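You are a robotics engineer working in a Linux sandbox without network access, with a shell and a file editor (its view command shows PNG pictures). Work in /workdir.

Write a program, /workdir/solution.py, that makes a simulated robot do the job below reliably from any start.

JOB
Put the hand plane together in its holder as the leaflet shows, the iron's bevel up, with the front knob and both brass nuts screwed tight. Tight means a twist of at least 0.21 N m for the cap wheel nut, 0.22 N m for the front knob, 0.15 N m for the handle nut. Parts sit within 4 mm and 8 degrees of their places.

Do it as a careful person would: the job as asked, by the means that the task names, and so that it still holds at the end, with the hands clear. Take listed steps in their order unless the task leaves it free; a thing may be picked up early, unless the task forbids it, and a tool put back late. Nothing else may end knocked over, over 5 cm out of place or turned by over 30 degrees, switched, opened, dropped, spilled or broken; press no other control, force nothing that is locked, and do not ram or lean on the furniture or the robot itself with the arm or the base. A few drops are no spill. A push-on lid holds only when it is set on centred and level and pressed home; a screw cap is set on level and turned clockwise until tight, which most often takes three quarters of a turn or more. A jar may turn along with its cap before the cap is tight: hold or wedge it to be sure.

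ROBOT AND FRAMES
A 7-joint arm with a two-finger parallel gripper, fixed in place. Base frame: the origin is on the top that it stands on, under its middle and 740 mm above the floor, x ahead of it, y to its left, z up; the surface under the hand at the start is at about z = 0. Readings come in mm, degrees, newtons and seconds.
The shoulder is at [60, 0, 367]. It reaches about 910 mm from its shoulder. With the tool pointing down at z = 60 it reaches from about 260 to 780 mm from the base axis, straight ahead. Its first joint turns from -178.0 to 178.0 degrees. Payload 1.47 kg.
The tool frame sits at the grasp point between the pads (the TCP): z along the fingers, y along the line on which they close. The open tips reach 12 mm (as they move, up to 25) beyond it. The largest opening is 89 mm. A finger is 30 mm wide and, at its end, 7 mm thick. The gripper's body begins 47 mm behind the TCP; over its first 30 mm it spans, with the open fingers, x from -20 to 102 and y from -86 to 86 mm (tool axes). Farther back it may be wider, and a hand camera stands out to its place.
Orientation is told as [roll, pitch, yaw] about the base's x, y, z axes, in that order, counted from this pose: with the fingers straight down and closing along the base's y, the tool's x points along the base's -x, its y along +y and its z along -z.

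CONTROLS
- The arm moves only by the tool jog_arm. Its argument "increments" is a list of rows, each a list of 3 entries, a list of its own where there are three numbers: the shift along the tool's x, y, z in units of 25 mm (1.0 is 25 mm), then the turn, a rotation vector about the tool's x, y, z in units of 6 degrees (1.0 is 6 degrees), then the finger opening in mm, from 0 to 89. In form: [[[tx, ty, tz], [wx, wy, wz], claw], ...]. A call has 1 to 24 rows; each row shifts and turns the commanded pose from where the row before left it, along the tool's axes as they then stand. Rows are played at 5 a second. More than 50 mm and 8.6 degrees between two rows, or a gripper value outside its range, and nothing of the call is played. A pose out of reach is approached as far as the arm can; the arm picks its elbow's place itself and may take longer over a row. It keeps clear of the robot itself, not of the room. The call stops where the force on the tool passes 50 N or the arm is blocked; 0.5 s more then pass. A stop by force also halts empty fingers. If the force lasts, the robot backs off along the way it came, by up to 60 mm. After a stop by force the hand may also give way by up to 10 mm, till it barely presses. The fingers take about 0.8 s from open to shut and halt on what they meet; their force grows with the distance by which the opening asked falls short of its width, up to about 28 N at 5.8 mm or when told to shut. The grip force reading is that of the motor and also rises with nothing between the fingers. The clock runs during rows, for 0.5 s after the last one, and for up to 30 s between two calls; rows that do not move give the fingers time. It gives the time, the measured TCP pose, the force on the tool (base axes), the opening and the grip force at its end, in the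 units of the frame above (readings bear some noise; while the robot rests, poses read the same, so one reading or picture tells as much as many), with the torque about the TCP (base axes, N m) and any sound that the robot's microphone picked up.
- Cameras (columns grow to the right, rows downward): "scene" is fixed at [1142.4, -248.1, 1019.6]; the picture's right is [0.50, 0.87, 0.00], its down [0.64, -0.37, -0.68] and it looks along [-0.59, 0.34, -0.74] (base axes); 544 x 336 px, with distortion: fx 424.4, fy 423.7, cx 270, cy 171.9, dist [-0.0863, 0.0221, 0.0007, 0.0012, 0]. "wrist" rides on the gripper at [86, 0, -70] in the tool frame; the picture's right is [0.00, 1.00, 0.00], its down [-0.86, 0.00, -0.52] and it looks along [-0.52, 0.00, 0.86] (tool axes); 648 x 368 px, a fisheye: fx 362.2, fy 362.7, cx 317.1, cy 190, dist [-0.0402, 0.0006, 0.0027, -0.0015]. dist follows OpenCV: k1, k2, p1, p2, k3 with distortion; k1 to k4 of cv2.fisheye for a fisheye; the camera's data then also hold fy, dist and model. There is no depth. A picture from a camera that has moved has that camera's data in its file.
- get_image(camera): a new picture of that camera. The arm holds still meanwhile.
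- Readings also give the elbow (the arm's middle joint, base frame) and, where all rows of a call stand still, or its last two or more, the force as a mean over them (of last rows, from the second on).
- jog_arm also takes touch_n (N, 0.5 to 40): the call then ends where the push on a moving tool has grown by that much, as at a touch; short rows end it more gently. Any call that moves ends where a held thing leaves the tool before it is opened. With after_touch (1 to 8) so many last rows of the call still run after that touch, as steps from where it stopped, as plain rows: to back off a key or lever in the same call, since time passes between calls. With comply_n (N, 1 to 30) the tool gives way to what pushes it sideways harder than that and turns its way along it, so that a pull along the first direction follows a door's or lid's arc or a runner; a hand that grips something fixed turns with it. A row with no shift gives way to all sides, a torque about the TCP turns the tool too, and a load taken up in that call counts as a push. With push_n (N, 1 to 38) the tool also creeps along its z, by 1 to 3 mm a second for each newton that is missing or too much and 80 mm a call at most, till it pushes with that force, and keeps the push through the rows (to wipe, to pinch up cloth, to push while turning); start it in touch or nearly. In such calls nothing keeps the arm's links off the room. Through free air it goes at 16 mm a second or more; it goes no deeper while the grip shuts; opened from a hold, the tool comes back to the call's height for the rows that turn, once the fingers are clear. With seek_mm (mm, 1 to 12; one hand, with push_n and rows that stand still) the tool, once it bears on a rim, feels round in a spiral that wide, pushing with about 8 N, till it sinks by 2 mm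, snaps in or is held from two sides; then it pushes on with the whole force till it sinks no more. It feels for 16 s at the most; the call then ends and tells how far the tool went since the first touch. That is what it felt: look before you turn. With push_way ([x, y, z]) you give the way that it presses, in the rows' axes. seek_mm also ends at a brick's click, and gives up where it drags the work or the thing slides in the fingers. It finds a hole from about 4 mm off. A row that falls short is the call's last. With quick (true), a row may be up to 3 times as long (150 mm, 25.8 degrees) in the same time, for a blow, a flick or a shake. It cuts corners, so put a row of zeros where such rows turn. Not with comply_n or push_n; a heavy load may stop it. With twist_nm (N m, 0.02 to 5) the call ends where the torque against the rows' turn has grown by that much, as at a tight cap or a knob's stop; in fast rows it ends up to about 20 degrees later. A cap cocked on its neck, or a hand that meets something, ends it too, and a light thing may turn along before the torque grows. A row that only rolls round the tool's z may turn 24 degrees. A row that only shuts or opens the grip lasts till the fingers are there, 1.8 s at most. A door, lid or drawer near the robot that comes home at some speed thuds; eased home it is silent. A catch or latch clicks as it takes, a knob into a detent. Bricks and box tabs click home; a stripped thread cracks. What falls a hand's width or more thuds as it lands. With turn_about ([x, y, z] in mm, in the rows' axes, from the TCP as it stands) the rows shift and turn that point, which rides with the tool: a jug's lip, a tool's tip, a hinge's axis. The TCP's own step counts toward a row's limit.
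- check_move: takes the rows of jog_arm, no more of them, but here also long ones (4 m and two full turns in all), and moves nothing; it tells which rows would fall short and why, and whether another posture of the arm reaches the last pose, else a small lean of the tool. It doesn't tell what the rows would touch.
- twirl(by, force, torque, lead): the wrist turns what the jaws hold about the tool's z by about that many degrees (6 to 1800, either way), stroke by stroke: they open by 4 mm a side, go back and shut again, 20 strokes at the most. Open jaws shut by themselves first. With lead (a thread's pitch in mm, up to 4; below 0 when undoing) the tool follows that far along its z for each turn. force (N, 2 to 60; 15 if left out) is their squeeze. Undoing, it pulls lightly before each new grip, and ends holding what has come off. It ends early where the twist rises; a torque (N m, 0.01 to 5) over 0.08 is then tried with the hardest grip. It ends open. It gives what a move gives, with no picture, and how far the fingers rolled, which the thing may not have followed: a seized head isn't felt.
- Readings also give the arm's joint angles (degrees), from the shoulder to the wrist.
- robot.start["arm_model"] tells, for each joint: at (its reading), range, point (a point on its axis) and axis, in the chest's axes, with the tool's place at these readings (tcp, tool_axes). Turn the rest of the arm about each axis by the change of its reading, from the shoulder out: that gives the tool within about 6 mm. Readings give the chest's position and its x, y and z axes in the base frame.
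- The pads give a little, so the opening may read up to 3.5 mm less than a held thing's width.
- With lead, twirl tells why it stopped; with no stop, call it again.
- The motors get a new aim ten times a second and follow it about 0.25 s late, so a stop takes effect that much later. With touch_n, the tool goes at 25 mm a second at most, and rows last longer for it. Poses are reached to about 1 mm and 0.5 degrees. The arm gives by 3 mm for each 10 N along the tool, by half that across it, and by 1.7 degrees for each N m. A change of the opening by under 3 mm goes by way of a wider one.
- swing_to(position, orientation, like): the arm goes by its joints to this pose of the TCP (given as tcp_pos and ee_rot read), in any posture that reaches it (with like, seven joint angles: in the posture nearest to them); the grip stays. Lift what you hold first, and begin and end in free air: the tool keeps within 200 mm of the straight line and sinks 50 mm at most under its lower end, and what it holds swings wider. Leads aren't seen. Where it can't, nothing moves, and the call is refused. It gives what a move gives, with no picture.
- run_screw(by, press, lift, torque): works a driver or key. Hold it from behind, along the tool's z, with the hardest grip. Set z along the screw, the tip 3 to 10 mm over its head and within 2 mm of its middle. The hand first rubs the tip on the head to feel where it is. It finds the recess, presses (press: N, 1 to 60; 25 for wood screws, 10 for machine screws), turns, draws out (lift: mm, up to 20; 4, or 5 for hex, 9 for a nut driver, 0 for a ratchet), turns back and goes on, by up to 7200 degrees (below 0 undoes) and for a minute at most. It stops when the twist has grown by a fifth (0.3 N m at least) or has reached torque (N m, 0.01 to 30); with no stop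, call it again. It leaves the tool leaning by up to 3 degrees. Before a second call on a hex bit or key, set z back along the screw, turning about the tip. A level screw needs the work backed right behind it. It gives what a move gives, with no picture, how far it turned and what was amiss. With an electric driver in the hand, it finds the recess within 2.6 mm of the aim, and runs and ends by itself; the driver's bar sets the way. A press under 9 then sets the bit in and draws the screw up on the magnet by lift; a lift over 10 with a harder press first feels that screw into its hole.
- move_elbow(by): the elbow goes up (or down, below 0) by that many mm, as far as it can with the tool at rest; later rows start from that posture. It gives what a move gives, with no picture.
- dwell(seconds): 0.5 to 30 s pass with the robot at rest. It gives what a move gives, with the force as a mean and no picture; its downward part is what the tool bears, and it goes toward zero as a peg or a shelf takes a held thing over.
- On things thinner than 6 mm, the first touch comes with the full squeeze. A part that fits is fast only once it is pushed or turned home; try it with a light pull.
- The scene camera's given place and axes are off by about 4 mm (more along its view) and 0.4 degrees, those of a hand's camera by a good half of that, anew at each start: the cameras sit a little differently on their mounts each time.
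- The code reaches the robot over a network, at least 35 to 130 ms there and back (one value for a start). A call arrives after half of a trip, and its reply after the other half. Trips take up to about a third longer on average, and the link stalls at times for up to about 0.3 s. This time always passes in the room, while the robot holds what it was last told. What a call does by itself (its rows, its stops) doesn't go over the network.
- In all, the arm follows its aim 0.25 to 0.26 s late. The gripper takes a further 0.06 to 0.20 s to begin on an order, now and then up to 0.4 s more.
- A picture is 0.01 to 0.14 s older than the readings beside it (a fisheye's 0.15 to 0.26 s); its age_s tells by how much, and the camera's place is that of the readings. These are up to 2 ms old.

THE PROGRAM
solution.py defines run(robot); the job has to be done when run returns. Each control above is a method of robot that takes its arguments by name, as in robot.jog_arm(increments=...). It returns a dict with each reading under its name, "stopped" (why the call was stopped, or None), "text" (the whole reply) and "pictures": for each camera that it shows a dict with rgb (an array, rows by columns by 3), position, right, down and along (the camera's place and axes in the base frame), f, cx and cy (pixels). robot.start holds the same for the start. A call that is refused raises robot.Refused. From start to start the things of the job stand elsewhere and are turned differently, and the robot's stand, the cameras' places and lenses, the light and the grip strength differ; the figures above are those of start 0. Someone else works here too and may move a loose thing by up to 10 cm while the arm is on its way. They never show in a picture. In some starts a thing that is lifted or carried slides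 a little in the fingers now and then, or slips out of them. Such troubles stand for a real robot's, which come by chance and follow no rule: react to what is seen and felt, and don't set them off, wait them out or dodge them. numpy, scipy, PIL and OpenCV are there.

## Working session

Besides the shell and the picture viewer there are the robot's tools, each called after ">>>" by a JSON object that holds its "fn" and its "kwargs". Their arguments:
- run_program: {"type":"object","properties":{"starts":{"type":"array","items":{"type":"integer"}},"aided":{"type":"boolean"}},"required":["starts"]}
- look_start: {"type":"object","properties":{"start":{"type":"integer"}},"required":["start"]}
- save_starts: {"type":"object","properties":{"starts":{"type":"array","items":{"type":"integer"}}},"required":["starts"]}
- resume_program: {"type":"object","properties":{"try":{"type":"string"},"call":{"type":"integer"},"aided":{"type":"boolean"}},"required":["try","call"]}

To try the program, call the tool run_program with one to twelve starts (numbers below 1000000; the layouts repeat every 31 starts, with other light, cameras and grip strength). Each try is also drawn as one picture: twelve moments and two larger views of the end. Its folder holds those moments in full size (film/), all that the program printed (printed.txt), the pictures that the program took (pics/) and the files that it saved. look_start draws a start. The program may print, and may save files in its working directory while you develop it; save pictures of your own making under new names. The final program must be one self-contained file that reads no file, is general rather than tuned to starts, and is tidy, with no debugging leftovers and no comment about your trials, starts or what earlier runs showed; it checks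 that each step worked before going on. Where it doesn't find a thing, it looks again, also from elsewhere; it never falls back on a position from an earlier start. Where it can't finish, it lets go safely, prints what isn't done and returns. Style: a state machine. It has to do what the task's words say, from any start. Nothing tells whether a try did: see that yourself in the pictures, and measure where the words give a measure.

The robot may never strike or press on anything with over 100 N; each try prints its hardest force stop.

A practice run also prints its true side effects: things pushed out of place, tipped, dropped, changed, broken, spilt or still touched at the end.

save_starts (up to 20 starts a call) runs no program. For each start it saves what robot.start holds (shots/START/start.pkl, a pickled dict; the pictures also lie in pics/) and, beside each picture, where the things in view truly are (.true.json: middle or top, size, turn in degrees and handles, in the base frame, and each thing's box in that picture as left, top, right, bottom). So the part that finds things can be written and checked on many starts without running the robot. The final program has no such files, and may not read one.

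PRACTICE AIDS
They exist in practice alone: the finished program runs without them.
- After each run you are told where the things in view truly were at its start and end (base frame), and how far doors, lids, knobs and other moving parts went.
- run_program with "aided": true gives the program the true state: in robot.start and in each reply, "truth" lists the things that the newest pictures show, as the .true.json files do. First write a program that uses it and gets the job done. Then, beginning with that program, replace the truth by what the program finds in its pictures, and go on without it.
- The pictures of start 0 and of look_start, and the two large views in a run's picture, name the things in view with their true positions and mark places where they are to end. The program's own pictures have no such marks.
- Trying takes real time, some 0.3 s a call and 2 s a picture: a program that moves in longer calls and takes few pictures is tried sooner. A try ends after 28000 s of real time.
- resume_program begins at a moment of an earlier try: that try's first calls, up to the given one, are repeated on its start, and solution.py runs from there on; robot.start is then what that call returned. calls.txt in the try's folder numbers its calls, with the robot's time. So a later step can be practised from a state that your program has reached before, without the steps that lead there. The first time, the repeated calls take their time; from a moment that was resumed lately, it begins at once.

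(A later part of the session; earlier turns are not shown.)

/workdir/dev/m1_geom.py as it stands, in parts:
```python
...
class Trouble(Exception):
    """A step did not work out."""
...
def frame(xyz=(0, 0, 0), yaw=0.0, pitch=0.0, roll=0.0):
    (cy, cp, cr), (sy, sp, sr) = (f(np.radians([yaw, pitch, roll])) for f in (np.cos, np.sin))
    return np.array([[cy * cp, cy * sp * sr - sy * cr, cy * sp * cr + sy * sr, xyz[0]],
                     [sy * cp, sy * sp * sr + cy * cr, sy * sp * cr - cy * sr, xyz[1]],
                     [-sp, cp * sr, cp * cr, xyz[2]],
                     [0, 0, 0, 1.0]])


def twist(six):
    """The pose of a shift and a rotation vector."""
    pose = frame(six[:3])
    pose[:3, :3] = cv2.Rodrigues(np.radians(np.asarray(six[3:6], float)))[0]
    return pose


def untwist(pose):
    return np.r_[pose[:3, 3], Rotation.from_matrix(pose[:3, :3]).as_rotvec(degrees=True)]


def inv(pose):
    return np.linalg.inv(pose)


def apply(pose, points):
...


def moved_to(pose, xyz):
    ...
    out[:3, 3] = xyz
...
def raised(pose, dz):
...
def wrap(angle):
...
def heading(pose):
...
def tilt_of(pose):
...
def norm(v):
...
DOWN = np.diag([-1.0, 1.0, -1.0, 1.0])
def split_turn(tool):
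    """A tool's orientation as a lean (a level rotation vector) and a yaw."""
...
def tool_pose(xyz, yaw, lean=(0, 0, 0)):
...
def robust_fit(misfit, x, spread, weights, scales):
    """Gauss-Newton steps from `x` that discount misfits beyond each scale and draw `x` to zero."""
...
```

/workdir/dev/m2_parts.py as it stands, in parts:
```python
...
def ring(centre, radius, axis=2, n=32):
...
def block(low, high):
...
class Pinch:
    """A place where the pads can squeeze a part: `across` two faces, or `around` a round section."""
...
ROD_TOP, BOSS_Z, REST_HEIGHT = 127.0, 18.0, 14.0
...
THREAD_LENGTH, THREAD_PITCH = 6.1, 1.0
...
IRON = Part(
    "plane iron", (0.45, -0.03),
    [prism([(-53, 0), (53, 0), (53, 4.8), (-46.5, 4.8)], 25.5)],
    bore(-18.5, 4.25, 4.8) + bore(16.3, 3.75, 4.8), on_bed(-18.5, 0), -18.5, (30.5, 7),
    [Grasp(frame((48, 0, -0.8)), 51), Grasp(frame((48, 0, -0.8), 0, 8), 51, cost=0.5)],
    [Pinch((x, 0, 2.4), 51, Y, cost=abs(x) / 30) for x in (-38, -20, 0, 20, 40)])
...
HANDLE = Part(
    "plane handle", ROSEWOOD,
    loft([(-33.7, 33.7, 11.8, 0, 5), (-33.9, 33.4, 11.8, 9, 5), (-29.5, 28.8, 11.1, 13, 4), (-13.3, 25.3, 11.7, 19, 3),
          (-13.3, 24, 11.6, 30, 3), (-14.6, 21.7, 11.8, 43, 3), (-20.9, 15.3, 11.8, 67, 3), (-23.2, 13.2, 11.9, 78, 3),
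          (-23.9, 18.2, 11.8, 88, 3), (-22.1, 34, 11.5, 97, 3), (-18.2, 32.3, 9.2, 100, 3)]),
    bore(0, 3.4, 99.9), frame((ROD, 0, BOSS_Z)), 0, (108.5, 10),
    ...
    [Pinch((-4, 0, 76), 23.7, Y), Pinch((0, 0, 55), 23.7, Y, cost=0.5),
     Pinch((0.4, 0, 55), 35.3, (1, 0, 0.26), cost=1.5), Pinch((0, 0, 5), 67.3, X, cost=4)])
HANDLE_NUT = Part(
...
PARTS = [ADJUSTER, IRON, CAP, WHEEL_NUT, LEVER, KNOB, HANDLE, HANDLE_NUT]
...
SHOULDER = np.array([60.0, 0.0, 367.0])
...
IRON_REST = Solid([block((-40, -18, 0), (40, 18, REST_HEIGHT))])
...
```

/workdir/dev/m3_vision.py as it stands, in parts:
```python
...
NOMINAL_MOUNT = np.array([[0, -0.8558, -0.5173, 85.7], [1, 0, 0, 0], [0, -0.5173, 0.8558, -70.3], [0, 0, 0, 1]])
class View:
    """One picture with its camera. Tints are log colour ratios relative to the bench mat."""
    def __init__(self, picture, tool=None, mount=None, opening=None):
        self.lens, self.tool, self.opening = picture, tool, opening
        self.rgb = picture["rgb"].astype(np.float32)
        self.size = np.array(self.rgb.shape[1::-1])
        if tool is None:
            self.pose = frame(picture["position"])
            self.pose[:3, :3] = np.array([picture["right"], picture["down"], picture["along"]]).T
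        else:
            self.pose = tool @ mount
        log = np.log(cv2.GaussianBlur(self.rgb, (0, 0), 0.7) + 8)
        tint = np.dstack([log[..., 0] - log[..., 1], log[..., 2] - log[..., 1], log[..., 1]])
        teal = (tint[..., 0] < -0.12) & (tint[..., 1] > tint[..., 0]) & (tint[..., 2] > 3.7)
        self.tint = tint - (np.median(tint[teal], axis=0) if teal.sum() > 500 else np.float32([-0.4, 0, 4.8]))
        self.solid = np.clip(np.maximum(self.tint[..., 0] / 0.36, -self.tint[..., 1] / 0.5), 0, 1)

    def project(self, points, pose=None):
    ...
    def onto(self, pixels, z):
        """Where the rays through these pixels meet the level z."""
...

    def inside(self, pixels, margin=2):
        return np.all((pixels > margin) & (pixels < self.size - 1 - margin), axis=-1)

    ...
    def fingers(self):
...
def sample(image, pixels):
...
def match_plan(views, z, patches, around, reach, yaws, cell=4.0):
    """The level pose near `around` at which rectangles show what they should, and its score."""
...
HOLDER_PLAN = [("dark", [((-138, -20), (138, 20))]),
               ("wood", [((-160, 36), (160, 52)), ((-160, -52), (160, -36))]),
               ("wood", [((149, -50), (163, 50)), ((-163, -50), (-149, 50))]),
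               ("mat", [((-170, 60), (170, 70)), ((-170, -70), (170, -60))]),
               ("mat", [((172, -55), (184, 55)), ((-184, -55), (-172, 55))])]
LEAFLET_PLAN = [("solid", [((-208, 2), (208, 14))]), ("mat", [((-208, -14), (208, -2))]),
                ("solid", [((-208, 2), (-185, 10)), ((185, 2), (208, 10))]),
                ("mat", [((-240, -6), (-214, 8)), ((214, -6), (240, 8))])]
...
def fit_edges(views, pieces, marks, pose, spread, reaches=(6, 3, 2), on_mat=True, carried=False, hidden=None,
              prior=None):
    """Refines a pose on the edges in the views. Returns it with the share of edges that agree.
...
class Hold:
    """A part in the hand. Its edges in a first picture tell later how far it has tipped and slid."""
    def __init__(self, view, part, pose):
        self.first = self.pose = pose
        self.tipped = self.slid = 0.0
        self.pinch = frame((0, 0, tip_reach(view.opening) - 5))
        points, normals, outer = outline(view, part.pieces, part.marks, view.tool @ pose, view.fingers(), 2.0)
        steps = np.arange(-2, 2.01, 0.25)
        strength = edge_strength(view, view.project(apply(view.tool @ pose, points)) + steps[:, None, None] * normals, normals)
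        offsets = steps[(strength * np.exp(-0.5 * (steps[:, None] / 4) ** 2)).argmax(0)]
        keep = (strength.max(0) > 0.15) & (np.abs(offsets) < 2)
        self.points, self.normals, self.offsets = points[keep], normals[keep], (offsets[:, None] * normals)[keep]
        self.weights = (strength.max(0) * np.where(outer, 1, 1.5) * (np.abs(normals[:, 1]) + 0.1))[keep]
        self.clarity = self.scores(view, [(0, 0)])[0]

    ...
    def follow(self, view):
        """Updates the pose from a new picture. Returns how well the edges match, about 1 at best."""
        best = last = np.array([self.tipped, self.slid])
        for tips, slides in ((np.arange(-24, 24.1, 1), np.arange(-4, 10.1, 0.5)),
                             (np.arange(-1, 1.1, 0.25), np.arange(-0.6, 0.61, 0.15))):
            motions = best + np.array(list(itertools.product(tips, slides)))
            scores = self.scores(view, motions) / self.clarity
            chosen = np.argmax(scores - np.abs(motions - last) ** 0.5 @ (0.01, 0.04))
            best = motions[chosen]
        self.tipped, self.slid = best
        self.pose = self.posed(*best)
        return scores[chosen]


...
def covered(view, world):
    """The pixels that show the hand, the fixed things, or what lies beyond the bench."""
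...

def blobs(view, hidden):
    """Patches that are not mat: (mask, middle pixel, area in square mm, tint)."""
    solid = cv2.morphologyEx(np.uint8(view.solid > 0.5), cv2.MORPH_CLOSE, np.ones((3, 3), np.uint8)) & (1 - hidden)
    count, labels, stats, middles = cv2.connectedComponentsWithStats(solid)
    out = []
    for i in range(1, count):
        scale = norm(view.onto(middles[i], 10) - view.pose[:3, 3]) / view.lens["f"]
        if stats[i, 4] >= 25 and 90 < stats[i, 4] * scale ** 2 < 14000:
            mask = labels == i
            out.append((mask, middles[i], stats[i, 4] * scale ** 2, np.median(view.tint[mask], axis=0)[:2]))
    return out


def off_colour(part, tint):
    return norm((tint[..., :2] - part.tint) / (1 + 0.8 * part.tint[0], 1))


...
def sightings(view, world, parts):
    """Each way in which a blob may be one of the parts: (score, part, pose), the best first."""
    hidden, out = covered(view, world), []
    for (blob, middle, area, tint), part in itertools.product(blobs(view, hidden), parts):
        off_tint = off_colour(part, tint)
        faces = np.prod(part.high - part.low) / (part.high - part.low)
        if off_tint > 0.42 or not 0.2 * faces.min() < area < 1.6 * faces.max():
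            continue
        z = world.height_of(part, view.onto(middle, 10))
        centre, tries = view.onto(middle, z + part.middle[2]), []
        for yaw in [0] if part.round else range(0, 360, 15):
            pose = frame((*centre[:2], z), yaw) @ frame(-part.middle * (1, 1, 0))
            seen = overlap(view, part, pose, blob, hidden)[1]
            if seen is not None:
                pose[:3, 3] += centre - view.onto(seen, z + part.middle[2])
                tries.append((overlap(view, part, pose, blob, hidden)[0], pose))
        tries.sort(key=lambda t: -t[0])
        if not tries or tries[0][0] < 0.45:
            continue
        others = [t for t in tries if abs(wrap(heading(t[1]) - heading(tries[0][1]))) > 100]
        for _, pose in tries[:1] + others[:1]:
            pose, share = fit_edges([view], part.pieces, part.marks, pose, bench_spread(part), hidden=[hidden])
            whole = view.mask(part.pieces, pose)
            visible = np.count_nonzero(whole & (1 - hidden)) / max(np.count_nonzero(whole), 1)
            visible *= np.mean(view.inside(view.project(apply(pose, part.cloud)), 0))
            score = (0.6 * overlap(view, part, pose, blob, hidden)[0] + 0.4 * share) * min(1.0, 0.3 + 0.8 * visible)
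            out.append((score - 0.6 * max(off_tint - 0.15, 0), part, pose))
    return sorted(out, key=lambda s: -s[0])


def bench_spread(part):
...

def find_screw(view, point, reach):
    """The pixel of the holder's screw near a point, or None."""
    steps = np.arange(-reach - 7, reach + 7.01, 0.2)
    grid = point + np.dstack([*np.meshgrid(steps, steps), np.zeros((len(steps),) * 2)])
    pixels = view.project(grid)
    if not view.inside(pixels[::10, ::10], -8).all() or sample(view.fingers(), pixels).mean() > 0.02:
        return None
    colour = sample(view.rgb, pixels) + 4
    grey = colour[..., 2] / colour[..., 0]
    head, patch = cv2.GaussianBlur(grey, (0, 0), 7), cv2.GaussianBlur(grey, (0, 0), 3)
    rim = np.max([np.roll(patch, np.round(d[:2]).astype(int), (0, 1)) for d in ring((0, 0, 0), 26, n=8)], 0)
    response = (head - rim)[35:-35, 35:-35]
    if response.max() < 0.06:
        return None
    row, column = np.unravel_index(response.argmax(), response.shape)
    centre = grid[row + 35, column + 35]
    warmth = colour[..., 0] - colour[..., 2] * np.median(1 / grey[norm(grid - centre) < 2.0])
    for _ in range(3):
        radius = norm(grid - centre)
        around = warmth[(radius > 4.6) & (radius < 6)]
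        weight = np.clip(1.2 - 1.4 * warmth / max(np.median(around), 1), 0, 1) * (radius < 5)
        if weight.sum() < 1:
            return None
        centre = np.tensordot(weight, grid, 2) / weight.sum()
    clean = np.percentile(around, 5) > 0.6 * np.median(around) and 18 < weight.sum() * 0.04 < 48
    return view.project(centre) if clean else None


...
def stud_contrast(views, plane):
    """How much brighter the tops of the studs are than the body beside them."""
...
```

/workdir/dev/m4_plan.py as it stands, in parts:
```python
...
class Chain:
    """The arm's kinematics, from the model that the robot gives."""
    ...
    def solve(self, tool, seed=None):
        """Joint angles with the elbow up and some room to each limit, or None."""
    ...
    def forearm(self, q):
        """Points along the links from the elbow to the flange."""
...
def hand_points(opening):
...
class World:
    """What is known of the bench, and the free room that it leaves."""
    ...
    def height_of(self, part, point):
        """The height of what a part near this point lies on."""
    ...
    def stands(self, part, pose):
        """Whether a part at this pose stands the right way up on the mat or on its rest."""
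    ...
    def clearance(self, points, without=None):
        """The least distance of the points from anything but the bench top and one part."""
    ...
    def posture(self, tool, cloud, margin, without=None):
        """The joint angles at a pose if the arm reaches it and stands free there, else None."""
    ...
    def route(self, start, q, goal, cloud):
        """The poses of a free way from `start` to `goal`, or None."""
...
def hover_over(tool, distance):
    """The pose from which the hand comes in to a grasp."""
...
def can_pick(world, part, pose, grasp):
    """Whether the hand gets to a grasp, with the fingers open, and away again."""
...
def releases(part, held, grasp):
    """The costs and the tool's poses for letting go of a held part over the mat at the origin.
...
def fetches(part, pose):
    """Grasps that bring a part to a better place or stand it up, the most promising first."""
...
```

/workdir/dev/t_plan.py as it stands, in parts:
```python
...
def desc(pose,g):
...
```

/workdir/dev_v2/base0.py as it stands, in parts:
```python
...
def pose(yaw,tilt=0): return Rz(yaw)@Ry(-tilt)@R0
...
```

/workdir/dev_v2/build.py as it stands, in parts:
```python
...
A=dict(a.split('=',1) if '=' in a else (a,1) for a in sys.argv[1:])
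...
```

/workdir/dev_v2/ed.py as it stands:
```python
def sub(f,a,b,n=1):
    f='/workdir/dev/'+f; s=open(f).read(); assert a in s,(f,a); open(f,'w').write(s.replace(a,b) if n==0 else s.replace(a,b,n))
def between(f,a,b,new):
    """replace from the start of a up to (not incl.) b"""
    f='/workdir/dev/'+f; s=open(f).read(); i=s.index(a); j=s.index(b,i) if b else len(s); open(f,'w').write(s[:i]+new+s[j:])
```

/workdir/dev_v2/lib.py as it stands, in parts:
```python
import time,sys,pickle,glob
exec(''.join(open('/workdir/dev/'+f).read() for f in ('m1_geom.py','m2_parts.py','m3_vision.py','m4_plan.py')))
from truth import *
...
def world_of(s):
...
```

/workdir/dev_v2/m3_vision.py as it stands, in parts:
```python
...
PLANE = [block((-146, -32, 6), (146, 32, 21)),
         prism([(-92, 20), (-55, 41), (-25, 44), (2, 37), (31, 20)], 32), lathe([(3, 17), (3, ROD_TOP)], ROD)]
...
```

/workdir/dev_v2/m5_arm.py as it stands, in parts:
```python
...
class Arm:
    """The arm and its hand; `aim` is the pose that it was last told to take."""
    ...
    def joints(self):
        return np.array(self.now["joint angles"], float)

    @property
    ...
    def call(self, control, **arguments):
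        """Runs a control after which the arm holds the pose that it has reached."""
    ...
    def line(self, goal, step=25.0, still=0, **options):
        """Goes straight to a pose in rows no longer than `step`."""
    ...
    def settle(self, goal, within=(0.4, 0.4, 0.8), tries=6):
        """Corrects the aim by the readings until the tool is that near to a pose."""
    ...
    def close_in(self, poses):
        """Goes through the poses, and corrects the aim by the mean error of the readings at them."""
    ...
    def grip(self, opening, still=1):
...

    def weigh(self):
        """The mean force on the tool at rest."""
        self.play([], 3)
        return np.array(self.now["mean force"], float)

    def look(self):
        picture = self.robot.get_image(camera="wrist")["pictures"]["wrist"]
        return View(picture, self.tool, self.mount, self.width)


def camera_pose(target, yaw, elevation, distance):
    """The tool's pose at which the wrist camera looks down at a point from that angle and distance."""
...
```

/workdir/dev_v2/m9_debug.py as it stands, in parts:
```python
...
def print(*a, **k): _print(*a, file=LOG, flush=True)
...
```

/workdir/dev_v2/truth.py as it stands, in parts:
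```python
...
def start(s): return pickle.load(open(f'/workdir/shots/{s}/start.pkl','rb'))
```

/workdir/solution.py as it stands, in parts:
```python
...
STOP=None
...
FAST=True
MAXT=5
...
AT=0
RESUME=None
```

```bash
cd /workdir/dev; python3 - <<'E'
from ed import *
sub('m2_parts.py','Pinch((0, 0, 5), 67.3, X, cost=4)','Pinch((5.6, 0, 94), 56.6, X, cost=2), Pinch((0, 0, 5), 67.3, X, cost=4)')
E
cat > t11.py <<'E'
from lib import *
from t_plan import *
import t_plan
for s in (8,12,15,27):
    w=world_of(s); p=t_plan.p=HANDLE; pose=w.loose[p]
    for q in PARTS[:6]: del w.loose[q]; w.fitted.append(q)
    n=0
    for g in fetches(p,pose):
        tool=pose@g.tool; cloud=hand_points(g.opening); q=w.chain.solve(tool)
        if q is not None:
            n+=1; L=w.chain.forearm(q); ok=can_pick(w,p,pose,g)
            if n<4 or ok: print(s,desc(pose,g),apply(g.tool,(0,0,24)).round(0),'hand %.0f links %.0f z %.0f'%(w.clearance(apply(tool,cloud),p),w.clearance(L),L[:,2].min()),ok)
            if ok: break
E
python3 t11.py
```

```text
8 w57 lean30 cost4.5 c0.5 -> tilt0 drop-0.0 lean30 [ 6.  6. 84.] hand 96 links 229 z 235 True
12 w57 lean20 cost3.7 c0.5 -> tilt0 drop0.0 lean20 [ 6.  4. 83.] hand 62 links 200 z 247 True
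15 w57 lean30 cost4.5 c0.5 -> tilt0 drop-0.0 lean30 [ 6.  6. 84.] hand 50 links 211 z 235 True
27 w57 lean40 cost5.3 c0.5 -> tilt0 drop0.0 lean40 [ 6.  7. 85.] hand 30 links 167 z 219 True
```

```bash
cd /workdir/dev; python3 - <<'E'
from ed import *
sub('m3_vision.py','''        self.lens, self.tool, self.opening = picture, tool, opening
''','''        self.lens, self.tool, self.opening, self.before = picture, tool, opening, None
''')
sub('m3_vision.py','''    def inside(self''','''    def scale(self, point):
        """Millimetres per pixel at a point."""
        return norm(point - self.pose[:3, 3]) / self.lens["f"]

    def inside(self''')
sub('m3_vision.py','''        self.tipped = self.slid = 0.0
''','''        self.tipped = self.slid = 0.0
        self.reluctance = (0.03 if part.round else 0.01, 0.04)
''')
sub('m3_vision.py','** 0.5 @ (0.01, 0.04))','** 0.5 @ self.reluctance)')
between('m3_vision.py','def blobs(','def off_colour','''def blobs(view, shown):
    """The patches of a mask that may be parts: (mask, middle pixel, area in square mm, tint)."""
    count, labels, stats, middles = cv2.connectedComponentsWithStats(shown)
    out = []
    for i in range(1, count):
        area = stats[i, 4] * view.scale(view.onto(middles[i], 10)) ** 2
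        if stats[i, 4] >= 25 and 60 < area < 14000:
            mask = labels == i
            out.append((mask, middles[i], area, np.median(view.tint[mask], axis=0)))
    return out


def not_mat(view):
    return cv2.morphologyEx(np.uint8(view.solid > 0.5), cv2.MORPH_CLOSE, np.ones((3, 3), np.uint8))


''')
sub('m3_vision.py','itertools.product(blobs(view, hidden), parts)','itertools.product(blobs(view, not_mat(view) & (1 - hidden)), parts)')
sub('m3_vision.py','def find_screw(','''def changed(view):
    """The pixels that look otherwise than in the earlier picture from the same place."""
    pixels = np.dstack(np.meshgrid(*map(np.arange, view.size)))
    then = sample(view.before.tint, view.before.project(view.onto(pixels, 20)))
    gaps = [norm((view.tint - np.roll(then, shift, (0, 1))) * (1, 1, 0.3)) for shift in itertools.product((-1, 0, 1), repeat=2)]
    out = cv2.morphologyEx(np.uint8(np.min(gaps, 0) > 0.12), cv2.MORPH_OPEN, np.ones((3, 3), np.uint8))
    return cv2.morphologyEx(out, cv2.MORPH_CLOSE, np.ones((5, 5), np.uint8))


def unexplained(view, world, part):
    """The blobs of a part's colour that no known thing accounts for, and the pixels that tell nothing."""
    hidden = covered(view, world)
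    for other, pose in world.loose.items():
        hidden |= view.mask(other.pieces, pose, grow=3)
    if world.rest is not None:
        hidden |= view.mask(IRON_REST.pieces, world.rest, grow=3)
    shown = not_mat(view) & (1 - hidden)
    if view.before is not None:
        compared = hidden & (1 - view.fingers()) & view.mask([block((-230, -120, 0), (230, 120, 60))], world.plane)
        shown, hidden = shown | compared & changed(view), hidden & (1 - compared)
    return [blob for blob in blobs(view, shown) if off_colour(part, blob[3]) < 0.5], hidden


def clues(views, world, part):
    """The spots at which a missing part may lie."""
    spots = []
    for view in views:
        for _, middle, area, _ in unexplained(view, world, part)[0]:
            on_plane = PLANE.distance(world.plane, view.onto(middle[None], 25))[0] < 20
            if area > 1.5 * part.size:
                spots.append(view.onto(middle, 25 if on_plane else 10))
    return spots


class Silhouette:
    """What a view shows of a missing part round a spot."""

    def __init__(self, view, world, part, spot):
        found, self.hidden = unexplained(view, world, part)
        self.view, self.scale, self.shown = view, view.scale(spot), np.zeros_like(self.hidden, bool)
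        for mask, middle, _, _ in found:
            if norm(middle - view.project(spot)) * self.scale < 0.7 * part.size + 20:
                self.shown |= mask
        self.pixels = np.float32(np.argwhere(self.shown)[:, ::-1])
        ruled_out = np.pad((1 - (self.shown | self.hidden))[1:-1, 1:-1], 1)
        self.outside = cv2.distanceTransform(np.uint8(ruled_out), cv2.DIST_L2, 3)

    def misfit(self, clouds):
        """For each cloud of points, how far it juts out of the silhouette and falls short of it."""
        pixels = np.float32(self.view.project(clouds))
        out = np.minimum(sample(self.outside, pixels) * self.scale, 15).mean(1)
        if len(self.pixels):
            some = self.pixels[np.linspace(0, len(self.pixels) - 1, 40).astype(int)]
            squares = ((pixels ** 2).sum(-1)[..., None] - 2 * pixels @ some.T).min(1) + (some ** 2).sum(1)
            out += np.minimum(np.sqrt(np.maximum(squares, 0)) * self.scale, 15).mean(1) * min(1, len(self.pixels) / 200)
        return out

    def overlap(self, part, pose):
        """The areas that the part at a pose and the silhouette share, and that they cover together."""
        model = self.view.mask(part.pieces, pose) > self.hidden
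        return np.array([np.sum(model & self.shown), np.sum(model | self.shown)]) * self.scale ** 2


def find_pose(views, world, part, spot):
    """How well a part near a spot explains the views at best, from 0 to 1, and its pose then."""
    for _ in range(2):
        shapes = [Silhouette(view, world, part, spot) for view in views]
        seen = [shape for shape in shapes if len(shape.pixels)]
        if not seen:
            return 0.0, None
        spot = spot + robust_fit(
            lambda x: np.concatenate([(s.view.project(spot + x) - s.pixels.mean(0)) * s.scale for s in seen]),
            np.zeros(3), np.array([40, 40, 15]), 0.3, (60, 30, 15))

    def misfit(turns, places):
        clouds = (part.cloud - part.middle) @ turns.as_matrix().transpose(0, 2, 1) + places[:, None]
        return sum(shape.misfit(clouds) for shape in shapes) + np.maximum(-clouds[..., 2].min(1), 0)

    chance, count, brood = np.random.default_rng(0), 50, 20
    turns = Rotation.from_quat(chance.normal(size=(1500, 4)))
    turns = turns[np.argsort(misfit(turns, np.tile(spot, (len(turns), 1))))[:count]]
    places = np.tile(spot, (count, 1))
    for spread in 0.75 ** np.arange(9):
        steps = chance.normal(size=(count * brood, 6)) * spread * (np.arange(count * brood) % brood > 0)[:, None]
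        parents = np.arange(count * brood) // brood
        turns = Rotation.from_rotvec(12 * steps[:, 3:], degrees=True) * turns[parents]
        places = places[parents] + 5 * steps[:, :3]
        misfits = misfit(turns, places).reshape(count, brood)
        best = (np.arange(count) * brood + misfits.argmin(1))[np.argsort(misfits.min(1))]
        turns, places = turns[best], places[best]

    rough, found = [], []
    for turn, place in zip(turns.as_rotvec(degrees=True), places):
        pose = twist(np.r_[place, turn]) @ frame(-part.middle)
        if len(rough) < 6 and all(angle_between(part, pose, other) > 30 for other in rough):
            rough.append(pose)
            pose, share = fit_edges(views, part.pieces, part.marks, pose, (3, 3, 3, 8, 8, 0 if part.round else 8),
                                    (4, 3, 2, 2), on_mat=False)
            both, either = sum(shape.overlap(part, pose) for shape in shapes)
            found.append((0.5 * share + 0.5 * both / either, pose))
            note("   hypothesis tilt %.0f yaw %.0f low %.1f share %.2f iou %.2f" % (tilt_of(pose), heading(pose), apply(pose, part.corners)[:, 2].min(), share, both / either), apply(pose, part.middle))
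    return max(found, key=lambda f: f[0])


def angle_between(part, pose, other):
    change = inv(pose) @ other
    return tilt_of(change) if part.round else norm(untwist(change)[3:])


def find_screw(''')

sub('m5_arm.py','''        return np.array(self.now["joint angles"], float)
''','''        """The joint angles; of the two sets that give the arm its shape, the one with the third near zero."""
        q = np.array(self.now["joint angles"], float)
        return q if abs(q[2]) < 90 else np.r_[wrap(q[0] + 180), -q[1], wrap(q[2] + 180), q[3:]]
''')
between('m5_arm.py','    def weigh(','    def look(','')
E
cat > m6_job.py <<'E'
# ---------------------------------------------------------------- the job

SETBACKS_PER_PART, PICKS_PER_PART = 10, 12
SEARCH_OFFSETS = np.vstack([np.zeros((1, 3)), ring((0, 0, 0), 0.9, n=6)[[0, 3, 1, 4, 2, 5]], ring((0, 0, 0), 1.8, n=8)])
SWEEPS = ((0, -90, (400, 450)), (-60, -200, (330, 400)), (60, 20, (330, 400)))


def bearing(point):
    return np.degrees(np.arctan2(point[1], point[0] - SHOULDER[0]))


class Job:
    """The state machine. Each state is a method that returns the next state, or raises Trouble."""

    def __init__(self, robot):
        self.robot, self.arm, self.world = robot, Arm(robot), World(Chain(robot.start))
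        self.views, self.record, self.setbacks, self.picks = [], [], 0, 0
        self.grasp = self.hold = None
        self.stood = True

    @property
    def part(self):
        return PARTS[len(self.world.fitted)]

    @property
    def seat(self):
        return self.world.plane @ self.part.seat

    @property
    def held(self):
        """The held part's pose in the tool's frame, or None."""
        return self.hold and self.hold.pose

    def run(self, state):
        while state:
            try:
                state = state()
            except (Trouble, self.robot.Refused) as trouble:
                print(f"{self.part.name}: {trouble}")
                self.setbacks += 1
                if self.setbacks <= SETBACKS_PER_PART:
                    state = self.recover
                else:
                    state = None if state == self.give_up else self.give_up
        left = [part.name for part in PARTS if part not in self.world.fitted]
        print("Not fitted: " + ", ".join(left) if left else "The plane is assembled.")

    # -- ways and views

    def cloud(self):
        """Points on the hand and on what it holds, in the tool's frame."""
        points = hand_points(round(self.arm.width))
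        return points if self.held is None else np.vstack([points, apply(self.held, self.part.cloud)])

    def travel(self, goal, opening=None):
        """Goes to a pose by a free way. Returns False if there is none."""
        arm = self.arm
        elbow_aside = abs(np.prod(np.sin(np.radians(arm.joints[1:3]))))
        if elbow_aside > 0.2 and self.world.clearance(apply(arm.tool, self.cloud())) > 10:
            arm.call("move_elbow", by=200)
        cloud = self.cloud() if opening is None else np.vstack([self.cloud(), hand_points(opening)])
        way = self.world.route(arm.tool, arm.joints, goal, cloud)
        if way is None:
            return False
        arm.aim, arm.claw = arm.tool, arm.claw if opening is None else opening
        if arm.play(way[1::2] or way, still=2):
            raise Trouble(f"the arm was stopped on its way ({arm.now['stopped']})")
        return True

    def look_at(self, target, yaws, elevations, distances):
        """A picture of a point from the first of these places that the arm gets to, in a list."""
        for distance, elevation, yaw in itertools.product(distances, elevations, yaws):
            pose = camera_pose(target, yaw, elevation, distance)
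            if self.world.posture(pose, hand_points(89), 20) is not None and self.travel(pose, 89):
                return [self.arm.look()]
        return []

    def look_down(self, target, distances, turn=0):
        return self.look_at(target, bearing(target) + turn + np.array([0, 40, -40, 90, -90]), (75, 60, 90, 50), distances)

    def sweep(self, turn, y, distances):
        """Pictures along the whole bench."""
        targets = [apply(self.world.holder, (x, y, 0)) for x in (-290, 0, 290)]
        targets.sort(key=lambda t: norm(t - self.arm.tool[:3, 3]))
        return [view for target in targets for view in self.look_down(target, distances, turn)]

    def picture_plane(self):
        """New pictures from the places of the last record of the plane, each linked to its earlier one."""
        views = []
        for before in sorted(self.record, key=lambda v: norm((v.tool - self.arm.tool)[:3, 3])):
            if self.travel(before.tool, 89):
                self.arm.settle(before.tool, 1.0, 2)
                views.append(self.arm.look())
                views[-1].before = before
        return views

    def take_stock(self, views, least):
        """Notes where loose parts stand in these views. Returns those that were seen."""
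        world, found = self.world, {}
        wanted = [part for part in PARTS if part not in world.fitted]
        seen = sorted((s for view in views for s in sightings(view, world, wanted)), key=lambda s: -s[0])
        for score, part, pose in seen:
            if (part not in found and score > (least if part is self.part else max(least, 0.7 * (part in world.loose)))
                    and all(norm((pose - other)[:2, 3]) > 22 for other in found.values())):
                found[part] = pose
        note("stock", *["%s %.2f%s" % (p.name, k, "" if p in found and found[p] is q else "-") for k, p, q in seen if k > 0.5][:14])
        world.loose.update(found)
        if IRON in found and world.rest is None:
            world.rest = raised(found[IRON], -REST_HEIGHT)
        return found

    # -- finding things

    def find_holder(self):
        arm, world = self.arm, self.world
        here = arm.tool[:3, 3]
        arm.line(moved_to(arm.tool, (*here[:2], max(here[2], 350))), 45)
        views = [View(self.robot.get_image(camera="scene")["pictures"]["scene"])]
        for turn in (np.clip(bearing(here), -15, 30), -35, 50):
            self.travel(tool_pose(apply(frame((SHOULDER[0], 0, 0), turn), (330, 0, 380)), turn))
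            views.append(arm.look())
            holder, score = match_plan(views, 12, HOLDER_PLAN, (450, 50), 420, range(0, 180, 3))
            note("holder", score)
            if score > 0.75:
                break
        else:
            raise Trouble("the holder is not to be seen")
        holder = match_plan(views, 12, HOLDER_PLAN, holder[:2, 3], 24, heading(holder) + np.arange(-4, 4.1), 2.0)[0]
        if apply(inv(holder), (0, 0, 0))[1] > 0:
            holder = holder @ frame(yaw=180)
        world.holder = world.plane = holder
        world.leaflet, score = match_plan(views, 0, LEAFLET_PLAN, apply(holder, (-30, 110, 0)), 160,
                                          heading(holder) + np.arange(-14, 15, 2))
        note("leaflet", score, untwist(inv(holder) @ world.leaflet))
        self.views = views[1:]
        return self.survey

    def survey(self):
        """Looks over the whole bench, from other sides too while a part is missing."""
        views, self.views = self.views, []
        for sweep in SWEEPS:
            views += self.sweep(*sweep)
            if len(self.take_stock(views, 0.6)) == len(PARTS):
                break
        return self.calibrate

    def calibrate(self):
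        """Measures the holder's place and the camera's seat on the hand, and makes a first record of the plane."""
        arm, world, views, record = self.arm, self.world, [], []
        for x, turn, elevations, distances in ((-125, 90, (60, 70), (190, 230)), (-125, 0, (65, 75), (190, 230)),
                                               (125, 0, (75, 65), (260, 290)), (125, 90, (60, 70), (260, 290)),
                                               (125, 180, (65, 75), (260, 290)), (-125, 180, (75, 65), (190, 230))):
            yaws = heading(world.holder) + turn + np.array([0, 25, -25])
            views += self.look_at(apply(world.holder, (x, 0, 14)), yaws, elevations, distances)
        for turn, elevations in ((135, (55, 65)), (90, (80, 70)), (45, (55, 65))):
            yaws = heading(world.holder) + turn + np.array([0, 15, -15, 30, -30])
            record += self.look_at(apply(world.holder, (0, 0, 30)), yaws, elevations, (320, 360))
        holder, mount = world.holder, arm.mount
        for reach in (10, 4, 2):
            holder, mount, count = calibrate(views + record, holder, mount, reach)
        note("calibrated", len(views), len(record), count, untwist(inv(NOMINAL_MOUNT) @ mount), holder[:2, 3], heading(holder))
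        if count < 10:
            raise Trouble("the holder's screws are not to be seen")
        world.holder, arm.mount, self.record = holder, mount, record
        note("studs", stud_contrast(views, holder), stud_contrast(views, holder @ frame(yaw=180)))
        world.plane = max((holder, holder @ frame(yaw=180)), key=lambda plane: stud_contrast(views, plane))
        return self.approach

    def search(self):
        """Looks for the part round the place where it was last, then on the plane, then all over the bench."""
        world, tried = self.world, []
        last = world.loose.pop(self.part, self.arm.tool)[:3, 3] * (1, 1, 0)
        for look in (lambda: self.look_down(last, (330, 380, 430)), self.picture_plane,
                     *(functools.partial(self.sweep, *sweep) for sweep in SWEEPS)):
            views = look()
            for spot in sorted(clues(views, world, self.part), key=lambda s: norm(s - last)):
                if all(norm(spot - other) > 35 for other in tried):
                    tried.append(spot)
                    if self.examine(spot, [view for view in views if view.before]):
                        return self.inspect if self.in_seat(world.loose[self.part]) else self.approach
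        world.loose.clear()
        self.take_stock(views, 0.6)
        raise Trouble("it is not to be seen")

    def examine(self, spot, plane_views):
        """Looks at a spot from all round. Returns whether the part is there, and notes how it lies."""
        world, part, views = self.world, self.part, []
        note("examine", spot)
        if PLANE.distance(world.plane, spot[None])[0] < part.size / 2 + 15:
            views = list(plane_views) or self.picture_plane()
        for turn in (-100, 20, 140):
            views += self.look_at(spot, bearing(spot) + turn + np.array([0, 30, -30, 60, -60, 100, -100]),
                                  (58, 68, 48, 38), part.size + np.array([190, 250]))
        score, pose = find_pose(views, world, part, spot)
        note("found", score, *[v.index for v in views])
        if score < 0.5:
            return False
        note(*[show(view, part, pose) for view in views][:0])
        if world.stands(part, pose):
            pose = frame((*pose[:2, 3], world.height_of(part, pose[:3, 3])), heading(pose))
        world.loose[part] = pose
        return True

    def in_seat(self, pose):
        part = self.part
        return norm(apply(pose, part.middle) - apply(self.seat, part.middle)) < 2.5 and angle_between(part, pose, self.seat) < 6

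    # -- taking a part

    def choose_grasp(self, pose):
        world, part, yaw = self.world, self.part, split_turn(self.arm.tool)[1]
        fitting = sorted(part.grasps, key=lambda g: g.cost + abs(wrap(split_turn(pose @ g.tool)[1] - yaw)) / 400)
        grasps = itertools.chain(fitting if world.stands(part, pose) else [], fetches(part, pose))
        return (grasp for grasp in grasps if can_pick(world, part, pose, grasp))

    def approach(self):
        """Goes over the part and sees how it stands."""
        arm, world, part = self.arm, self.world, self.part
        if part not in world.loose:
            return self.search
        self.picks += 1
        if self.picks > 2 * PICKS_PER_PART:
            return self.give_up
        pose = world.loose[part]
        for grasp in itertools.islice(self.choose_grasp(pose), 8):
            if any(self.travel(hover_over(pose @ grasp.tool, h), grasp.opening) for h in (100, 70)):
                break
        else:
            raise Trouble("the hand does not get to it")
        self.grasp, self.stood = grasp, world.stands(part, pose)
        note("grasp", grasp in part.grasps, "w", grasp.width, "lean", tilt_of(pose @ grasp.tool @ DOWN), "cost", grasp.cost, "stood", self.stood)
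        if not self.stood:
            return self.pick
        if part not in self.take_stock([view := arm.look()], 0.5):
            return self.search
        self.locate(view, moved_to(pose, world.loose[part][:3, 3]) if part.round else world.loose[part])
        change = inv(pose) @ world.loose[part]
        return self.approach if norm(change[:2, 3]) > 12 or abs(heading(change)) > 12 else self.pick

    def locate(self, view, pose):
        """Refines the part's place and heading on a close picture."""
        part, level = self.part, frame(pose[:3, 3])
        lying = inv(level) @ pose
        pieces, marks = ([apply(lying, points) for points in group] for group in (part.pieces, part.marks))
        spread = bench_spread(part) if self.stood else (0.5, 0.5, 0, 0, 0, 1)
        level, share = fit_edges([view], pieces, marks, level, spread, (4, 3, 2), on_mat=self.stood)
        note("located", level[:2, 3], heading(level @ lying), share)
        show(view, part, level @ lying)
        if share < (0.35 if self.stood else 0.2):
            raise Trouble("it does not lie where it was seen")
        self.world.loose[part] = level @ lying

    def pick(self):
        arm, world, part, grasp = self.arm, self.world, self.part, self.grasp
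        arm.line(hover_over(world.loose[part] @ grasp.tool, 45), still=2)
        self.locate(arm.look(), world.loose[part])
        tool = world.loose[part] @ grasp.tool
        if arm.line(hover_over(tool, 2), 8, touch_n=4) and norm((arm.tool - tool)[:3, 3]) > 5:
            raise Trouble("the fingers met something on the way to it")
        if not arm.now["stopped"]:
            arm.line(tool, still=1)
            arm.settle(tool, (0.6, 1.0, 0.5))
        arm.grip(0, 2)
        note("gripped", arm.width, arm.now["grip_force"], arm.now["contact_force"], untwist(inv(tool) @ arm.tool))
        if arm.width < 1.5 or abs(arm.width - grasp.width) > (3 if grasp in part.grasps else 7):
            raise Trouble("the fingers did not close on it")
        self.hold = Hold(arm.look(), part, twist(untwist(inv(arm.tool) @ tool) * (1, 0, 1, 0, 1, 0)) @ inv(grasp.tool))
        del world.loose[part]
        self.lift()
        note("lifted", arm.width, arm.now["contact_force"])
        return self.carry if grasp in part.grasps else self.put_down

    def lift(self):
        """Raises the hand, straight up if it can, until it and what it holds are clear."""
        arm, world = self.arm, self.world
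        for _ in range(6):
            points = apply(arm.tool, self.cloud())
            if world.clearance(points) > 12 and points[:, 2].min() > 40:
                return
            ways = [raised(arm.tool, 45), raised(hover_over(arm.tool, 30), 20), hover_over(arm.tool, 45)]
            least = min(world.clearance(points) - 1, 5)
            goal = next((w for w in ways if world.posture(w, self.cloud(), least) is not None), ways[0])
            arm.aim = arm.tool
            if arm.line(goal, 5, touch_n=12):
                raise Trouble(f"the hand was stopped in lifting ({arm.now['stopped']})")

    def check_hold(self):
        """Sees how the part lies in the fingers now. Returns how sure that is, about 1 at best."""
        if self.arm.width < 1.5:
            raise Trouble("it has slipped out of the fingers")
        view = self.arm.look()
        match = self.hold.follow(view)
        note("hold", self.hold.tipped, self.hold.slid, "match", match, "width", self.arm.width, "gap", self.gap())
        show(view, self.part, view.tool @ self.hold.pose)
        return match

    def release_poses(self):
        """The tool's poses for setting the held part on open mat, where it can be taken afresh."""
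        world, part, here = self.world, self.part, self.arm.tool
        costs, turns = releases(part, self.held, self.grasp)
        spots = apply(world.holder, [(x, y, 0) for x in range(-330, 331, 30) for y in range(-360, -109, 25)])
        spots = spots[np.abs(norm(spots[:, :2] - SHOULDER[:2]) - 480) < 140]
        room = np.array([world.clearance(spot[None] + 10 * Z) for spot in spots]) - part.size / 2
        order = norm(spots - here[:3, 3]) / 4 + np.abs(norm(spots[:, :2] - SHOULDER[:2]) - 480) / 3 - np.minimum(room, 80)
        spots = [spots[i] for i in np.argsort(order) if room[i] > 30][:40]
        for turn in turns[np.argsort(costs)[[0, 2, 6, 15, 40]]]:
            for spot, swing in itertools.product(spots, (0, 30, -30, 60, -60, 90, -90, 135, -135, 180)):
                tool = frame(spot, split_turn(here)[1] - split_turn(turn)[1] + swing) @ turn
                pose = frame((*(tool @ self.held)[:2, 3], 0), heading(tool @ self.held))
                if (world.posture(raised(tool, 3), hand_points(self.grasp.opening), 8) is not None
                        and (tilt_of(tool @ self.held) > 20
                             or any(can_pick(world, part, pose, g) for g in part.grasps[:None if part.round else 1]))):
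                    yield tool

    def put_down(self):
        """Sets the part down as nearly upright as the hand can."""
        arm, world, part = self.arm, self.world, self.part
        self.check_hold()
        for tool in itertools.islice(self.release_poses(), 30):
            if self.travel(raised(tool, 30)):
                break
        else:
            raise Trouble("there is no room to set it down")
        if not arm.line(raised(tool, 6), 5, touch_n=4):
            arm.line(raised(tool, -4), 2, touch_n=3)
        pose = arm.tool @ self.held
        note("put down", untwist(inv(tool) @ arm.tool), "tilt", tilt_of(pose), "low", apply(pose, part.corners)[:, 2].min())
        for opening in (min(arm.width + 4, 89), self.grasp.opening):
            arm.grip(opening, 2)
        self.hold = None
        arm.line(hover_over(arm.tool, 40), 8)
        self.lift()
        world.loose[part] = frame((*pose[:2, 3], 0), heading(pose))
        return self.approach if self.stood and tilt_of(pose) < 15 else self.search

    # -- fitting a part

    def seat_tool(self, gap, offset=(0, 0, 0)):
        """The tool's pose with the held part that far over its seat."""
        seat = frame(offset) @ raised(self.seat, gap)
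        if self.part.round:
            seat = frame(seat[:3, 3], heading(self.world.holder) + 90 - split_turn(inv(self.held))[1])
        return seat @ inv(self.held)

    def gap(self):
        """How far the held part's nose is over its seat."""
        return (apply(self.arm.tool @ self.held, self.part.nose) - apply(self.seat, self.part.nose))[2]

    def carry(self):
        hover = self.seat_tool(self.part.rims[0] + 14)
        while self.world.clearance(apply(hover, self.cloud())) < 10 and hover[2, 3] < 400:
            hover = raised(hover, 5)
        if not self.travel(hover):
            raise Trouble("there is no way to its seat")
        return self.insert

    def lower(self, offset):
        """Lowers the held part slowly past each rim. Returns whether it got to its seat or thread."""
        arm, part = self.arm, self.part
        end = THREAD_LENGTH * part.round
        for rim in part.rims:
            for _ in range(3):
                if self.gap() < rim + 2.5 or not arm.line(self.seat_tool(rim + 1.5, offset), 4, touch_n=12):
                    break
            arm.line(self.seat_tool(rim - 4, offset), 0.5, touch_n=15)
            note("rim", rim, (apply(inv(self.world.plane) @ arm.tool @ self.held, part.nose) - apply(part.seat, part.nose)), arm.now["contact_force"])
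            self.check_hold()
            if self.gap() > max(rim - 2, end + 1.2):
                return False
        if self.gap() > end + 1:
            arm.line(self.seat_tool(end, offset), 1.5, touch_n=10)
            note("end", (apply(inv(self.world.plane) @ arm.tool @ self.held, part.nose) - apply(part.seat, part.nose)), arm.now["contact_force"])
            self.check_hold()
        return self.gap() < end + 2.5

    def insert(self):
        """Puts the part into its seat; where it catches, lifts it and tries a little aside."""
        arm, part = self.arm, self.part
        if self.check_hold() < 0.55 or abs(arm.width - self.grasp.width) > 4:
            raise Trouble("it has shifted in the fingers")
        for offset in SEARCH_OFFSETS:
            arm.close_in([self.seat_tool(part.rims[0] + height, offset) for height in (9, 7, 5, 3.5, 2)])
            if self.lower(offset):
                return self.tighten if part.round else self.release
            arm.line(raised(arm.aim, part.rims[0] + 6 - self.gap()), 5)
            self.check_hold()
            if abs(self.hold.tipped) > 9 or abs(self.hold.slid) > 2:
                raise Trouble("it has shifted in the fingers")
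        raise Trouble("it does not go into its seat")

    def tighten(self):
        """Screws the part down until the twist rises, then a little harder."""
        arm, part, turned = self.arm, self.part, 0.0
        self.hold, seated = None, (self.seat @ part.grasps[0].tool)[:3, 3]
        while turned < 360 * (THREAD_LENGTH / THREAD_PITCH + 2):
            stopped = arm.call("twirl", by=1800 if turned else 200, force=15, torque=1.2 * part.torque, lead=THREAD_PITCH)
            turned += arm.now["fingers rolled"]
            arm.claw = arm.width
            left = max(THREAD_LENGTH - turned / 360 * THREAD_PITCH, 0)
            arm.settle(tool_pose(seated + left * Z, split_turn(arm.tool)[1]))
            if stopped and "twist" in stopped:
                arm.call("twirl", by=40, force=15, torque=1.5 * part.torque, lead=THREAD_PITCH)
                note("turned", turned)
                return self.release
        raise Trouble("it does not get tight")

    def release(self):
        arm = self.arm
        arm.grip(max(self.grasp.width + 10, arm.width), 2)
        self.hold, self.world.loose[self.part] = None, self.seat
        arm.line(raised(arm.tool, 50), 12)
        return self.inspect

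    def inspect(self):
        """Sees that the part is in its seat, and keeps the pictures as the new record of the plane."""
        world, part, views = self.world, self.part, self.picture_plane()
        pose, share = fit_edges(views, part.pieces, part.marks, self.seat, (2, 2, 2, 2, 2, 0 if part.round else 2),
                                (4, 3, 2), on_mat=False)
        note("seated", untwist(inv(self.seat) @ pose), share, len(views))
        note(*[show(view, part, pose) for view in views][:0])
        for view in views:
            self.record[self.record.index(view.before)], view.before = view, None
        world.fitted.append(part)
        del world.loose[part]
        self.setbacks = self.picks = 0
        return self.approach if len(world.fitted) < len(PARTS) else None

    # -- when a step has failed

    def recover(self):
        """Gets clear, sets down what is still held, and looks for the part again."""
        arm = self.arm
        arm.aim = arm.tool
        arm.play([], 2)
        if self.hold is None or arm.width < 1.5:
            self.hold = None
            arm.grip(min(max(arm.width + 10, arm.claw), 89), 2)
        self.lift()
        if self.hold:
            return self.put_down
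        return self.search if self.record else self.find_holder

    def give_up(self):
        """Sets down what is held, lets go and gets clear."""
        arm = self.arm
        if self.hold and arm.width > 1.5:
            try:
                self.put_down()
            except Trouble:
                arm.line(moved_to(arm.tool, arm.tool[:3, 3] * (1, 1, 0)), 5, touch_n=3)
        self.hold = None
        arm.grip(min(arm.width + 15, 89), 2)
        self.lift()


def run(robot):
    job = Job(robot)
    job.run(job.find_holder)
E
cat > m9_debug.py <<'E'


# ================================================================ DEV ONLY
import pickle, io, base64, traceback, time, zlib
np.set_printoptions(suppress=True, precision=2, linewidth=200)
DBG = dict(calls=0, t=0, views=[], shows=[], truth={}, snaps={}, state='', dropped={}, exams=[])
_print = print
LOG = open('log.txt', 'w')
def print(*a, **k): _print(*a, file=LOG, flush=True)
def note(*a):
    if not a: return
    print('  ', *[('%.2f' % x if isinstance(x, (float, np.floating)) else x) for x in a])
def show(view, part, pose):
    DBG['shows'].append((getattr(view, 'index', -1), part.name, pose, DBG['state']))
def brief(o):
    skip = ('joint angles', 'elbow', 'chest', 'contact_force', 'grip_force', 'joints allow')
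    return ' | '.join(l for l in o['text'].split('\n') if not l.startswith(skip))[:600]
class Spy:
    def __init__(s, r): s.r = r; s.start = r.start; s.Refused = r.Refused
    def __getattr__(s, n):
        def f(**k):
            DBG['calls'] += 1
            if n == 'twirl' and FAST:
                k['by'] = 100 if k['by'] > 100 else 6
                o = s.r.twirl(**k); o['stopped'] = 'twist (skipped)'; return o
            o = getattr(s.r, n)(**k)
            DBG['t'] = o.get('t', DBG['t'])
            for t in o.get('truth') or []: DBG['truth'][t['name']] = t
            if n in ('twirl',) or 'push_n' in k or 'twist_nm' in k or 'sound' in o['text'] or 'hear' in o['text']: print('    #%d %s %s' % (DBG['calls'], n, {a: b for a, b in k.items() if a != 'increments'}), brief(o))
            elif o.get('stopped'): print('    #%d stopped' % DBG['calls'], o['stopped'][:50 if 'as was asked' in o['stopped'] else 300])
            return o
        return f
_look = Arm.look
def look(self):
    v = _look(self); v.index = len(DBG['views'])
    DBG['views'].append(dict(picture=v.lens, tool=v.tool, opening=v.opening, state=DBG['state'], call=DBG['calls'], truth=dict(DBG['truth'])))
    if DBG['truth'] and DBG.get('part') and not DBG['state'].startswith(('find_h','surv','calib')):
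        t = DBG['truth'].get(DBG['part'])
        j = DBG.get('job')
        if t and j is not None and j.held is not None:
            P = v.tool @ j.held; c = apply(P, j.part.middle)
            print('      truth-held', np.round(np.array(t['centre']) - c, 1), 'yaw %.0f tilt %s/%.0f' % (wrap(t['yaw'] - heading(P)), t['tilt'], tilt_of(P)))
        elif t and t != DBG.get('said'): print('      truth', t['name'], t['centre'], t['yaw'], t['tilt'], t['foot_top_z']); DBG['said'] = t
    return v
Arm.look = look
_OBJ = {p.name: p for p in PARTS}
for p in PARTS:
    for i, g in enumerate(p.grasps): _OBJ['%s/%d' % (p.name, i)] = g
_OBJ.update(Hold=Hold, Grasp=Grasp)
_IDS = {id(o): k for k, o in _OBJ.items()}
class Pk(pickle.Pickler):
    def persistent_id(s, o): return _IDS.get(id(o))
class Un(pickle.Unpickler):
    def persistent_load(s, k): return _OBJ[k]
def dumps(x):
    b = io.BytesIO(); Pk(b).dump(x); return b.getvalue()
_find_pose = find_pose
def find_pose(views, world, part, spot):
    DBG['exams'].append(dumps(dict(views=[(v.index, v.before and v.before.index) for v in views], part=part, spot=spot, call=DBG['calls'], truth=DBG['truth'].get(part.name),
                                   world={k: v for k, v in vars(world).items() if k != 'chain'})))
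    print('   exam', len(DBG['exams']) - 1)
    return _find_pose(views, world, part, spot)
def snapshot(job, state):
    j = {k: v for k, v in vars(job).items() if k not in ('arm', 'world', 'robot', 'views', 'record') and not isinstance(v, View) and not callable(v)}
    DBG['snaps'][DBG['calls']] = dumps(dict(state=state.__name__, job=j, record=[v.index for v in job.record], dropped=DBG['dropped'], world={k: v for k, v in vars(job.world).items() if k != 'chain'}, chain=vars(job.world.chain),
                    arm=dict(aim=job.arm.aim, claw=job.arm.claw, mount=job.arm.mount, now={k: v for k, v in job.arm.now.items() if k not in ('pictures', 'truth')})))
_play = Arm.play
def play(self, poses, still=0, **o):
    # test of the recovery: let go of the part somewhere on the carry
    j = DBG.get('job')
    if DROP and DBG['state'].startswith('carry') and len(poses) > 1 and j.part.name not in DBG['dropped'] and (DROP_PARTS is None or PARTS.index(j.part) in DROP_PARTS):
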